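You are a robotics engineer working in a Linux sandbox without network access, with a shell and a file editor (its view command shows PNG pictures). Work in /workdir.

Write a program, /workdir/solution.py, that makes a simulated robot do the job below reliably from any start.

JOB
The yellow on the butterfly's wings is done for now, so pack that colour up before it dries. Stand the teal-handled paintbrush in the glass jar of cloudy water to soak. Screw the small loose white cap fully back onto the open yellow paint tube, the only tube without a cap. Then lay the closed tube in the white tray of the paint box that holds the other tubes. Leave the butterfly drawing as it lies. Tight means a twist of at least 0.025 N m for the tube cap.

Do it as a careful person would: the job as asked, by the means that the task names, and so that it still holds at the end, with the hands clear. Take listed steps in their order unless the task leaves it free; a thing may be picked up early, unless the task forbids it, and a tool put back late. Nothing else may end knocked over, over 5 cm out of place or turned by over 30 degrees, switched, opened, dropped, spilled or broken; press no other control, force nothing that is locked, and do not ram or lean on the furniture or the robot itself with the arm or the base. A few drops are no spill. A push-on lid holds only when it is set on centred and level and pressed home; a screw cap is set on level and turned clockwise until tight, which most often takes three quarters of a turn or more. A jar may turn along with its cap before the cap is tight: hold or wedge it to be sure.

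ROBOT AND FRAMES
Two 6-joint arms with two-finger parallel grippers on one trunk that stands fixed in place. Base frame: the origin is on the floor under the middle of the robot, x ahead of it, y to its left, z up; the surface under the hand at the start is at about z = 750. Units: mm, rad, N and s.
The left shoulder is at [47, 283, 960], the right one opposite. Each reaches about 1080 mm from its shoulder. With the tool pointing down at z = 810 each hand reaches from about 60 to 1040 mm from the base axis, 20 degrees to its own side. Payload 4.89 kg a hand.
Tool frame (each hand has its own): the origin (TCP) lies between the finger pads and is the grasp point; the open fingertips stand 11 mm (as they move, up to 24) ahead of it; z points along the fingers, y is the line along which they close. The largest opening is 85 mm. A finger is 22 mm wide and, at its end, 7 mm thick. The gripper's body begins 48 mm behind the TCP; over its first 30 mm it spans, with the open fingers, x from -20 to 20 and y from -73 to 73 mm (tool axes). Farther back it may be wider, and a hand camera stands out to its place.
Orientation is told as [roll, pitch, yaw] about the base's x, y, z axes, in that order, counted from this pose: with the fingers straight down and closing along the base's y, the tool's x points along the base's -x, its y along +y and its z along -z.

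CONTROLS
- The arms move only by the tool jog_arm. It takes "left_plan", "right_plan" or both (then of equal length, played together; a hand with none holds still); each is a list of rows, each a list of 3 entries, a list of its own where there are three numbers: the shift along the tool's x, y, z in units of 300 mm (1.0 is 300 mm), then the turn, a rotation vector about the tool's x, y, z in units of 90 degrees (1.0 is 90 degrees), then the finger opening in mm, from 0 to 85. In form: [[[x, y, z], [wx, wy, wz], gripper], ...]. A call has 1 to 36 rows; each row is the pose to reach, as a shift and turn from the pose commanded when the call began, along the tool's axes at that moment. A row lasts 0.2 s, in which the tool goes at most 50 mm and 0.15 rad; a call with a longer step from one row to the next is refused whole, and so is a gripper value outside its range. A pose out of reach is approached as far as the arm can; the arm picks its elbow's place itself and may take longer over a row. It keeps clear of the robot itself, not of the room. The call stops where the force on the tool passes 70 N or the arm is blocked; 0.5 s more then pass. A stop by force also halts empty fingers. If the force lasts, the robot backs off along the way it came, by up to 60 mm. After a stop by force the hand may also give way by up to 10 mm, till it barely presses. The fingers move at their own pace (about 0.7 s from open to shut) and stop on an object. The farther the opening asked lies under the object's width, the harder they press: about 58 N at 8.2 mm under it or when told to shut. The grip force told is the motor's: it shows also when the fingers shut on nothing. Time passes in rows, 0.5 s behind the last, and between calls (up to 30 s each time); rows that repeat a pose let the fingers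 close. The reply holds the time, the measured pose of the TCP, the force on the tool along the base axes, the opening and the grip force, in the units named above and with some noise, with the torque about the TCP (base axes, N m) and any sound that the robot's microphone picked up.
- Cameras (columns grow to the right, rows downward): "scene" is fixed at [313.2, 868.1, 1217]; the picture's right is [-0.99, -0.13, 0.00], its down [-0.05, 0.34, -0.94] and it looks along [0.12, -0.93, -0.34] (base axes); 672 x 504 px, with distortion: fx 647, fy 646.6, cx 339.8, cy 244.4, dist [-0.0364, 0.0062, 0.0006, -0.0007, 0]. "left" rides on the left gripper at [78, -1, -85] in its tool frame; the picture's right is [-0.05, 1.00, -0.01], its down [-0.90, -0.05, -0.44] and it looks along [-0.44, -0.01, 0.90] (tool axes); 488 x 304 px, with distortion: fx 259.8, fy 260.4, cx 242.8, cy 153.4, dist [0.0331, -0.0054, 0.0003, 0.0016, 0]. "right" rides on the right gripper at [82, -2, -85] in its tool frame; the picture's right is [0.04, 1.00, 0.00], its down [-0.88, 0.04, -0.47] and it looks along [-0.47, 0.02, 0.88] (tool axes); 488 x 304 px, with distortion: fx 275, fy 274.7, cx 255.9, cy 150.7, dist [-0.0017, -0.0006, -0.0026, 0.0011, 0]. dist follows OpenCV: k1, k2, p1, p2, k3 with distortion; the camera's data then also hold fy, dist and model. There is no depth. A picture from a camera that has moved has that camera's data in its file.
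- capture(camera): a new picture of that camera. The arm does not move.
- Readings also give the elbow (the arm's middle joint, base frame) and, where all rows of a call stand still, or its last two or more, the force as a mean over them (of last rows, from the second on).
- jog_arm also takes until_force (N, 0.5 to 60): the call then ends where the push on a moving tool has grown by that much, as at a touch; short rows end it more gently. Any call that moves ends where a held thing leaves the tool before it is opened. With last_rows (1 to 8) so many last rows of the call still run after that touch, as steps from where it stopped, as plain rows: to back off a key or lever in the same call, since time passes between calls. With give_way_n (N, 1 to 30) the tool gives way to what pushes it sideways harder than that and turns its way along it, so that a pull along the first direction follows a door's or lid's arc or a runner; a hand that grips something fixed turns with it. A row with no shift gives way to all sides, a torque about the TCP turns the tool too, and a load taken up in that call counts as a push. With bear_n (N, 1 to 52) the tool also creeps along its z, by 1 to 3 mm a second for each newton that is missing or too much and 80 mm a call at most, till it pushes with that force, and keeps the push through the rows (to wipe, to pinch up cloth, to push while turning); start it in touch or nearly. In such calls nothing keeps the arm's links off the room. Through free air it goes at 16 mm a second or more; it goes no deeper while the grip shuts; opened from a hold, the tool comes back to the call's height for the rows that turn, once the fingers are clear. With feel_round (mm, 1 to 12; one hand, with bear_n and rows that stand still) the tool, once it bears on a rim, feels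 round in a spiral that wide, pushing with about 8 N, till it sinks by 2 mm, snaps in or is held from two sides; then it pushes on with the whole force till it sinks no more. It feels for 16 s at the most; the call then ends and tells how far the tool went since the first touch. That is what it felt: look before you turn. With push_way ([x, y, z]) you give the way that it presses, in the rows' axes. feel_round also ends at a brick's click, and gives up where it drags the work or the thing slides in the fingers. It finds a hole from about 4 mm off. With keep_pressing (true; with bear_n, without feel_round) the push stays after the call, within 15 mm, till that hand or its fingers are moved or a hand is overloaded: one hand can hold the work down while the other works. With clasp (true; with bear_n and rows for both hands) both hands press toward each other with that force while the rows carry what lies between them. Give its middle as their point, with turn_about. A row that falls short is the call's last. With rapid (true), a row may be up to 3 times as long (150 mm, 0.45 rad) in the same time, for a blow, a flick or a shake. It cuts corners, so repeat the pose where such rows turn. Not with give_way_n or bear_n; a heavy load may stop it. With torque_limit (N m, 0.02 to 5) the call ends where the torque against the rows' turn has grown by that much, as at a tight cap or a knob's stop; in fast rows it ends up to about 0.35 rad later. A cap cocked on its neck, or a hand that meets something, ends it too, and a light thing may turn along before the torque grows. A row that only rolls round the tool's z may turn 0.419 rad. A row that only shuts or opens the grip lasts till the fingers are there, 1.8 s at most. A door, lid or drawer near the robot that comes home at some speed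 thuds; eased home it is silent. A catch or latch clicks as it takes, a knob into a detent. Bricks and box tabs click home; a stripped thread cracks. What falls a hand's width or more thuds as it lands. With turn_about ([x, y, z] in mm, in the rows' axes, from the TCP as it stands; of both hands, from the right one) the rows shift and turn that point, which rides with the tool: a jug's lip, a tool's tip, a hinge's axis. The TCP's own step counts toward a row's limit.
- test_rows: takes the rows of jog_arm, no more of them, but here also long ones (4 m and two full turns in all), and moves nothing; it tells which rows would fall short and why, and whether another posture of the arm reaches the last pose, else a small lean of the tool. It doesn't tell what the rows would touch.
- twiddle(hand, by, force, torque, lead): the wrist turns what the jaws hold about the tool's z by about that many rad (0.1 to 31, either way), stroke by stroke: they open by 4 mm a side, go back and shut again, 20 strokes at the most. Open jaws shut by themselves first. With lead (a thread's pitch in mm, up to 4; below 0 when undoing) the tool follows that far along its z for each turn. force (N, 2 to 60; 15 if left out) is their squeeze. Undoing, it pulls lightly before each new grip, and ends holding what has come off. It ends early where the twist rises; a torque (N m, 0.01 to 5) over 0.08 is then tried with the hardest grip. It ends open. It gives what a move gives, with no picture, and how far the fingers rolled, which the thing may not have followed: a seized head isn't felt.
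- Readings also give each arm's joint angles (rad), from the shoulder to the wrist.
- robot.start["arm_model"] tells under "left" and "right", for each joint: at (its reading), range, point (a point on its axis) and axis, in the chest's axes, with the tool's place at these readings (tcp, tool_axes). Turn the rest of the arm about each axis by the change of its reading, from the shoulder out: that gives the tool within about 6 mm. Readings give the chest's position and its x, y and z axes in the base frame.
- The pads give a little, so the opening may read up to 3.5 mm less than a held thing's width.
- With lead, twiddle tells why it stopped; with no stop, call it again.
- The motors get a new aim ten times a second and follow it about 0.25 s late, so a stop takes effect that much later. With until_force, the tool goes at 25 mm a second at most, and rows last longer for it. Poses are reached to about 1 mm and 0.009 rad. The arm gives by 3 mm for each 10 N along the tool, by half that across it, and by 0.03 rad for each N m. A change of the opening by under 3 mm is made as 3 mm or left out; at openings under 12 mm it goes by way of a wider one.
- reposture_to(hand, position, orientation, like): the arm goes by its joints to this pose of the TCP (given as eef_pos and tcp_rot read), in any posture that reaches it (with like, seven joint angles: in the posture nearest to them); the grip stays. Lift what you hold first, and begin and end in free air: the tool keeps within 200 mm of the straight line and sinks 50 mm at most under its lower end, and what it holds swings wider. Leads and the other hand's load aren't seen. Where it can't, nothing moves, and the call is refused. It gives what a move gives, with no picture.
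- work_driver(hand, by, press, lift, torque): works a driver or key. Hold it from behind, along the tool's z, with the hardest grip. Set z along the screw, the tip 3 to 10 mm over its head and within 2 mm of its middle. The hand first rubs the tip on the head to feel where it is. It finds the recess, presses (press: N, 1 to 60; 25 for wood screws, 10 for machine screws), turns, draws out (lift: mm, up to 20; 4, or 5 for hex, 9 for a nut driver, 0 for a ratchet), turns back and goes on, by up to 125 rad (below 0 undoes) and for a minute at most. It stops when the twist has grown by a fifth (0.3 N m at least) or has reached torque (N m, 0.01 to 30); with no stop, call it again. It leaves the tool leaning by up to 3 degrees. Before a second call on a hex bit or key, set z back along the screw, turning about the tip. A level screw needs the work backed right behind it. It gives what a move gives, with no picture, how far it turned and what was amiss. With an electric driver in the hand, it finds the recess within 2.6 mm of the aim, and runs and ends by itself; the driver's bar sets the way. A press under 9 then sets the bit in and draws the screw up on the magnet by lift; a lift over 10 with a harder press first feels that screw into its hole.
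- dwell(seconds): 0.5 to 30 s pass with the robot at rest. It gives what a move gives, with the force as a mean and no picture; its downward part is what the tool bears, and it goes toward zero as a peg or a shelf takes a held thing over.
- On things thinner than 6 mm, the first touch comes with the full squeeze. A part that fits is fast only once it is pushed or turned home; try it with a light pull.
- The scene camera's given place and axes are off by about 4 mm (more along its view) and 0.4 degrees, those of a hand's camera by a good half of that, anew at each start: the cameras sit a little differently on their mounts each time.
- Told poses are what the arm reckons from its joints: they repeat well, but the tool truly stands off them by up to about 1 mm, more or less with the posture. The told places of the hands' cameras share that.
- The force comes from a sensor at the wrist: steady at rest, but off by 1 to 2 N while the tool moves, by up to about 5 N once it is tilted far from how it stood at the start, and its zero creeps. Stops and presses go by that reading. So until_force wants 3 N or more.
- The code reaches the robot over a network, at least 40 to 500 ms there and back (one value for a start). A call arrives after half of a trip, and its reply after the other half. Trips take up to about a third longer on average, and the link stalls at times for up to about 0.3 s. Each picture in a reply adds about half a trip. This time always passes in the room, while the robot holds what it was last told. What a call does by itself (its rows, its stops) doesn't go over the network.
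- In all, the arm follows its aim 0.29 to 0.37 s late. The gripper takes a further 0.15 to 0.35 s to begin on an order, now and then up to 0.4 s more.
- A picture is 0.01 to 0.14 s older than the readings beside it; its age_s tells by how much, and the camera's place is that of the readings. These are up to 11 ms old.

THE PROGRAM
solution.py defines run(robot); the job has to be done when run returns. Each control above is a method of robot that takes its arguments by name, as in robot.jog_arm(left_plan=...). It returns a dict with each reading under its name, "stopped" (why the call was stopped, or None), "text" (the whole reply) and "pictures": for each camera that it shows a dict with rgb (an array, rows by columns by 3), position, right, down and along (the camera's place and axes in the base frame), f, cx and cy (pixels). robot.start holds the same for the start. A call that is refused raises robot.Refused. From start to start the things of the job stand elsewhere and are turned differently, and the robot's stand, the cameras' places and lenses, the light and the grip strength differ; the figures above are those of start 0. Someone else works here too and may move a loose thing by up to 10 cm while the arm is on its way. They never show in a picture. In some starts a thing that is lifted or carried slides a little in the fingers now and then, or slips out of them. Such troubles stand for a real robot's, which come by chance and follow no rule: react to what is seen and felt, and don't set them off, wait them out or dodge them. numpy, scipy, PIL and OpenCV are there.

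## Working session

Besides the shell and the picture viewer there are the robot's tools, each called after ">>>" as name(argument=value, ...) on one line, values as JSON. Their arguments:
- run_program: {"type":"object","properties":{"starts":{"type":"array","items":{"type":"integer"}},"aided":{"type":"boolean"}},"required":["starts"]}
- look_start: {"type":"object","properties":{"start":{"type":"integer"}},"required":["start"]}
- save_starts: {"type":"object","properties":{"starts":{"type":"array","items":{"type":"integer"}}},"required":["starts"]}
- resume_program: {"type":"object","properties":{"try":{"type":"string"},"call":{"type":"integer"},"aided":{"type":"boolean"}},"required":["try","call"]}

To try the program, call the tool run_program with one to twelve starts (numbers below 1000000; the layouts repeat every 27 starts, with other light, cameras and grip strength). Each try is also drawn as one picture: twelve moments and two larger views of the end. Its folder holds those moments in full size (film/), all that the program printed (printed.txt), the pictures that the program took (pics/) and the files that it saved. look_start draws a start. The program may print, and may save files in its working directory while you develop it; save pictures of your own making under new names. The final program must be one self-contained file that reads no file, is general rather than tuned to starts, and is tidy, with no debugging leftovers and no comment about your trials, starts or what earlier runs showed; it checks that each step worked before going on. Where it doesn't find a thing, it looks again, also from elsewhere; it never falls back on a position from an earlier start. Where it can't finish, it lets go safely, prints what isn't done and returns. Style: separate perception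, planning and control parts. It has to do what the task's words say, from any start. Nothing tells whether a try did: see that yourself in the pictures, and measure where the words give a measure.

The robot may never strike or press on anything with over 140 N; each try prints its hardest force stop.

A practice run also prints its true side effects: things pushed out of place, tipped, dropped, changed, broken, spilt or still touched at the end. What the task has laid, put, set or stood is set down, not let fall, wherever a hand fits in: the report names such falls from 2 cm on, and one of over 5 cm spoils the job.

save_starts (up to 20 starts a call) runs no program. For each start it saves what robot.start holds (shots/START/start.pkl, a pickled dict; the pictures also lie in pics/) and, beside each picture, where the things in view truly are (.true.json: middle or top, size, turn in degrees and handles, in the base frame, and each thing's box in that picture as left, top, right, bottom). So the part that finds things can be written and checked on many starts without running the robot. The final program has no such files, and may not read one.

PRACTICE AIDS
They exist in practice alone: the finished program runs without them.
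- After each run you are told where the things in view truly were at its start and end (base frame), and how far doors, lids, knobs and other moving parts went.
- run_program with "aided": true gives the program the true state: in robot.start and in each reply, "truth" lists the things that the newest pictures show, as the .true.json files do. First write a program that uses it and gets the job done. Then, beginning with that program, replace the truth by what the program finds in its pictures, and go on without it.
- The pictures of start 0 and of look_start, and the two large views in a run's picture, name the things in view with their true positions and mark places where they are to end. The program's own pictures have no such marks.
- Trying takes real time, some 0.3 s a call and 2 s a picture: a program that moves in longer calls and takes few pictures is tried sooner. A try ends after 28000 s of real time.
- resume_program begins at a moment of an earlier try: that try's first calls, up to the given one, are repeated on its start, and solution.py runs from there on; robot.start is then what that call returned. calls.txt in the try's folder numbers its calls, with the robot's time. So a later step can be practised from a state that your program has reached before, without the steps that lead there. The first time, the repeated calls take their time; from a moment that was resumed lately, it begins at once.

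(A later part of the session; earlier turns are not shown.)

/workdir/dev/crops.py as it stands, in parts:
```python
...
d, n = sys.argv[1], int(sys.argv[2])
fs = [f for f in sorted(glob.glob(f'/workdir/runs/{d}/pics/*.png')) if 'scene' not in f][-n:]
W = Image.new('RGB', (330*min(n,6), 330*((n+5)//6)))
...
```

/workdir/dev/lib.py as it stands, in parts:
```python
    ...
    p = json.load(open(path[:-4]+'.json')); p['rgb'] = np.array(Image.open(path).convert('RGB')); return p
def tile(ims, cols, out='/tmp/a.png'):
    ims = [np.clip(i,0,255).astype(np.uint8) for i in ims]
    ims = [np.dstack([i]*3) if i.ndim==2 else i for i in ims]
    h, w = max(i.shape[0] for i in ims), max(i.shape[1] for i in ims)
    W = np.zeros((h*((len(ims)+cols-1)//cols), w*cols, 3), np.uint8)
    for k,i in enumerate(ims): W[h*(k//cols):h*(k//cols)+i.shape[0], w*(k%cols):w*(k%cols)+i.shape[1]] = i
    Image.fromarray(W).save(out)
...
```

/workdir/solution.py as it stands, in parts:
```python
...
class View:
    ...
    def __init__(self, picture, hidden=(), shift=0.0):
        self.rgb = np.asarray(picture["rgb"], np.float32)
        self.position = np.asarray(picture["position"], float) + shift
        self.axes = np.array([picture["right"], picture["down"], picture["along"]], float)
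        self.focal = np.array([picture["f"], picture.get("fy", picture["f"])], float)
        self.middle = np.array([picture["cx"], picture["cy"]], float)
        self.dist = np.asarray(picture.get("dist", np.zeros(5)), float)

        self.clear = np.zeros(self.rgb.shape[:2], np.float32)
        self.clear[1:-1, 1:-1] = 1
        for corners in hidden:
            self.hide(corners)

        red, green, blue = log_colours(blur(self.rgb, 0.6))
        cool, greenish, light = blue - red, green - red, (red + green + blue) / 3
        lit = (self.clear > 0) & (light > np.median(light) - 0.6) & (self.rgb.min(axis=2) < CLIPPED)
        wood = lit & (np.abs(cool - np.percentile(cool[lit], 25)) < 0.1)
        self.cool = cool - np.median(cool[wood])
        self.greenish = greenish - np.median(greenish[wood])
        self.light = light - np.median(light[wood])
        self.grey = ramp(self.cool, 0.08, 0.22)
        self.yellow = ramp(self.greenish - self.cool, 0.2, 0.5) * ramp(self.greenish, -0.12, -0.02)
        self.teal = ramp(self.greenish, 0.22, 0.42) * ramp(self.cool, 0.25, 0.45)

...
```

```bash
cd /workdir && cmp solution.py runs/048_start3037/solution.py && echo same && cat > /tmp/chk3.py <<'EOF'
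import json, glob, numpy as np, cv2
ends={3023:(953,-224,767),3024:(911,-351,760),3025:(933,-167,751),3026:(909,-220,760),3027:(948,-134,765),3028:(953,-234,761),3029:(909,-347,761),3030:(905,-269,755),3031:(884,-303,759),3032:(899,-231,763),3033:(904,-256,750),3034:(922,-176,764),3035:(940,-151,753),3036:(936,-254,770),3037:(894,-366,765)}
jars={3023:(421,199,803),3024:(471,248,796),3025:(378,449,788),3026:(365,330,797),3027:(412,272,801),3028:(414,106,798),3029:(504,404,796),3030:(293,386,792),3031:(363,262,796),3032:(359,227,800),3033:(406,258,787),3034:(382,350,799),3035:(377,304,790),3036:(400,233,806),3037:(551,387,801)}
def proj(c,p):
    l=np.array([c['right'],c['down'],c['along']])@(np.array(p)-c['position'])
    return l[0]/l[2]*c['f']+c['cx'], l[1]/l[2]*c['fy']+c['cy']
def crop(f,size,at,k): return cv2.resize(cv2.getRectSubPix(cv2.imread(f),size,at),None,fx=k,fy=k,interpolation=cv2.INTER_CUBIC)
A,B=[],[]
for s,p in ends.items():
    d=glob.glob(f'runs/04[78]_start{s}')[0]
    fs=sorted(glob.glob(d+'/pics/*_right.png'))
    u,v=proj(json.load(open(fs[-1][:-3]+'json')),p)
    t=np.hstack([crop(fs[-1],(48,92),(u-6,v+2),3),crop(fs[-3],(110,184),(244,170),1.5)])
    cv2.putText(t,str(s),(4,22),0,0.8,(0,0,255),2); A.append(t)
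    al=sorted(glob.glob(d+'/pics/*.png')); f=al[max(k for k,f in enumerate(al) if 'scene' in f)+1]
    u,v=proj(json.load(open(f[:-3]+'json')),jars[s]); t=crop(f,(128,128),(u+20,v),1.5)
    cv2.putText(t,str(s),(4,22),0,0.8,(0,0,255),2); B.append(t)
for T,o in ((A,'/tmp/a.png'),(B,'/tmp/b.png')): cv2.imwrite(o,np.vstack([np.hstack(T[i:i+5]) for i in (0,5,10)]))
C=[]
for d in sorted(glob.glob('runs/04[678]_start*')):
    c=json.load(open(d+'/pics/000_scene.json')); f=sorted(glob.glob(d+'/film/11_*.png'))[0]
    k=cv2.imread(f).shape[1]/672; u,v=proj(c,(480,-70,750))
    t=crop(f,(110,70),(u*k,v*k),2); cv2.putText(t,d[-4:],(4,18),0,0.6,(0,0,255),2); C.append(t)
C.append(np.zeros_like(C[0])); cv2.imwrite('/tmp/c.png',np.vstack([np.hstack(C[i:i+7]) for i in range(0,28,7)]))
EOF
python /tmp/chk3.py; grep -H "Setback\|Not done" runs/04[678]_*/printed.txt; grep -ho "twist of [0-9.]*" runs/04[678]_*/printed.txt | sort | sed -n '1p;$p;$='
```

```text
same
runs/047_start3025/printed.txt:Setback: the cap is not in the fingers.
runs/048_start3036/printed.txt:Setback: the cap is not in the fingers.
runs/048_start3036/printed.txt:Setback: the tube was coming loose in the fingers.
twist of 0.062
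twist of 0.146
27
```

View /tmp/a.png

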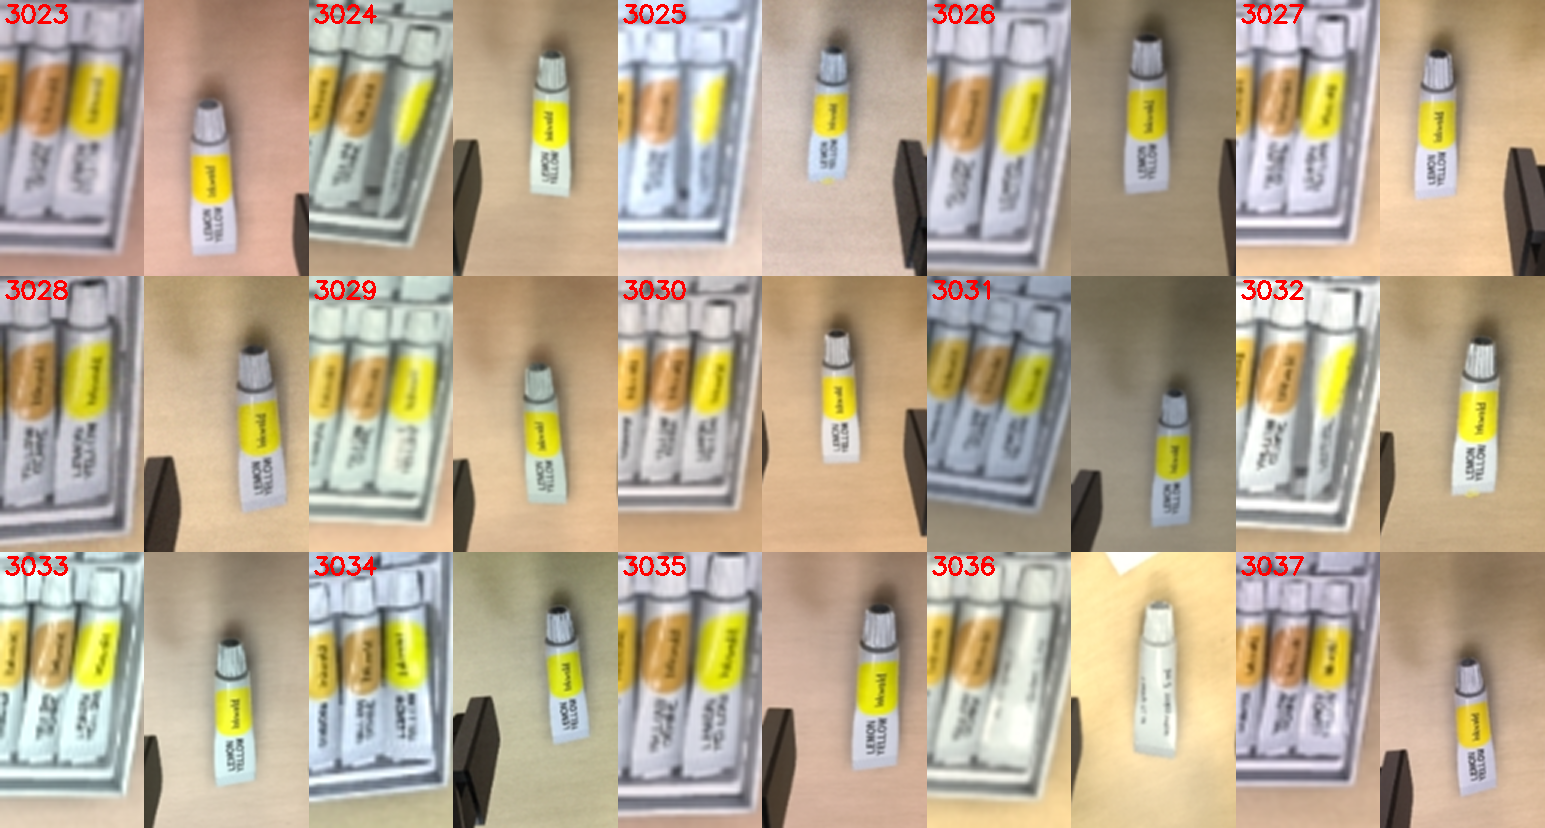

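View /tmp/b.png

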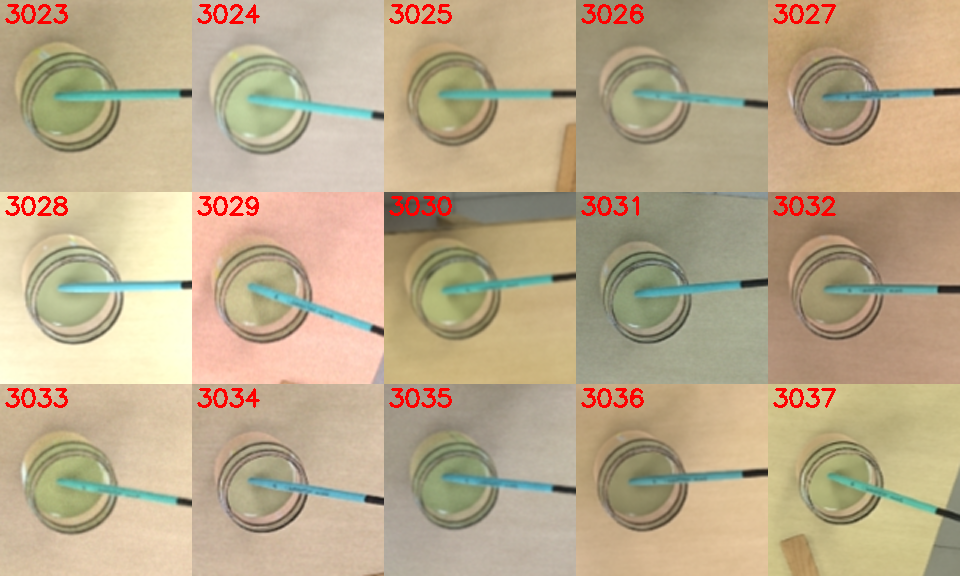

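View /tmp/c.png

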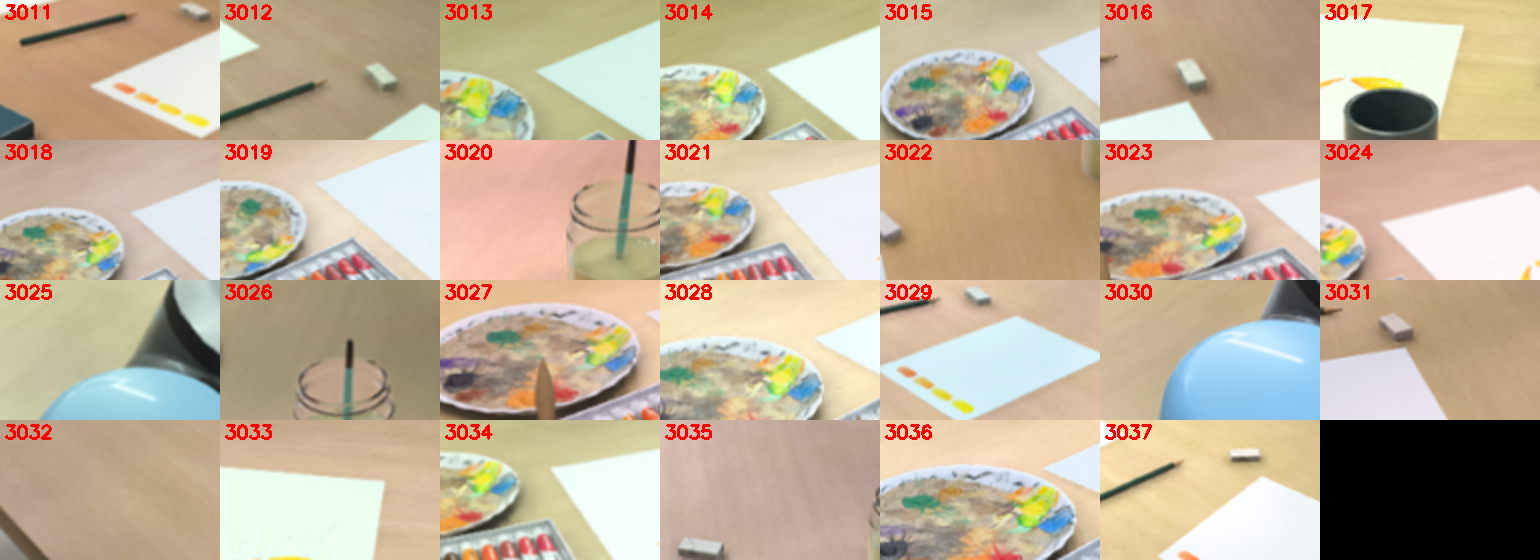

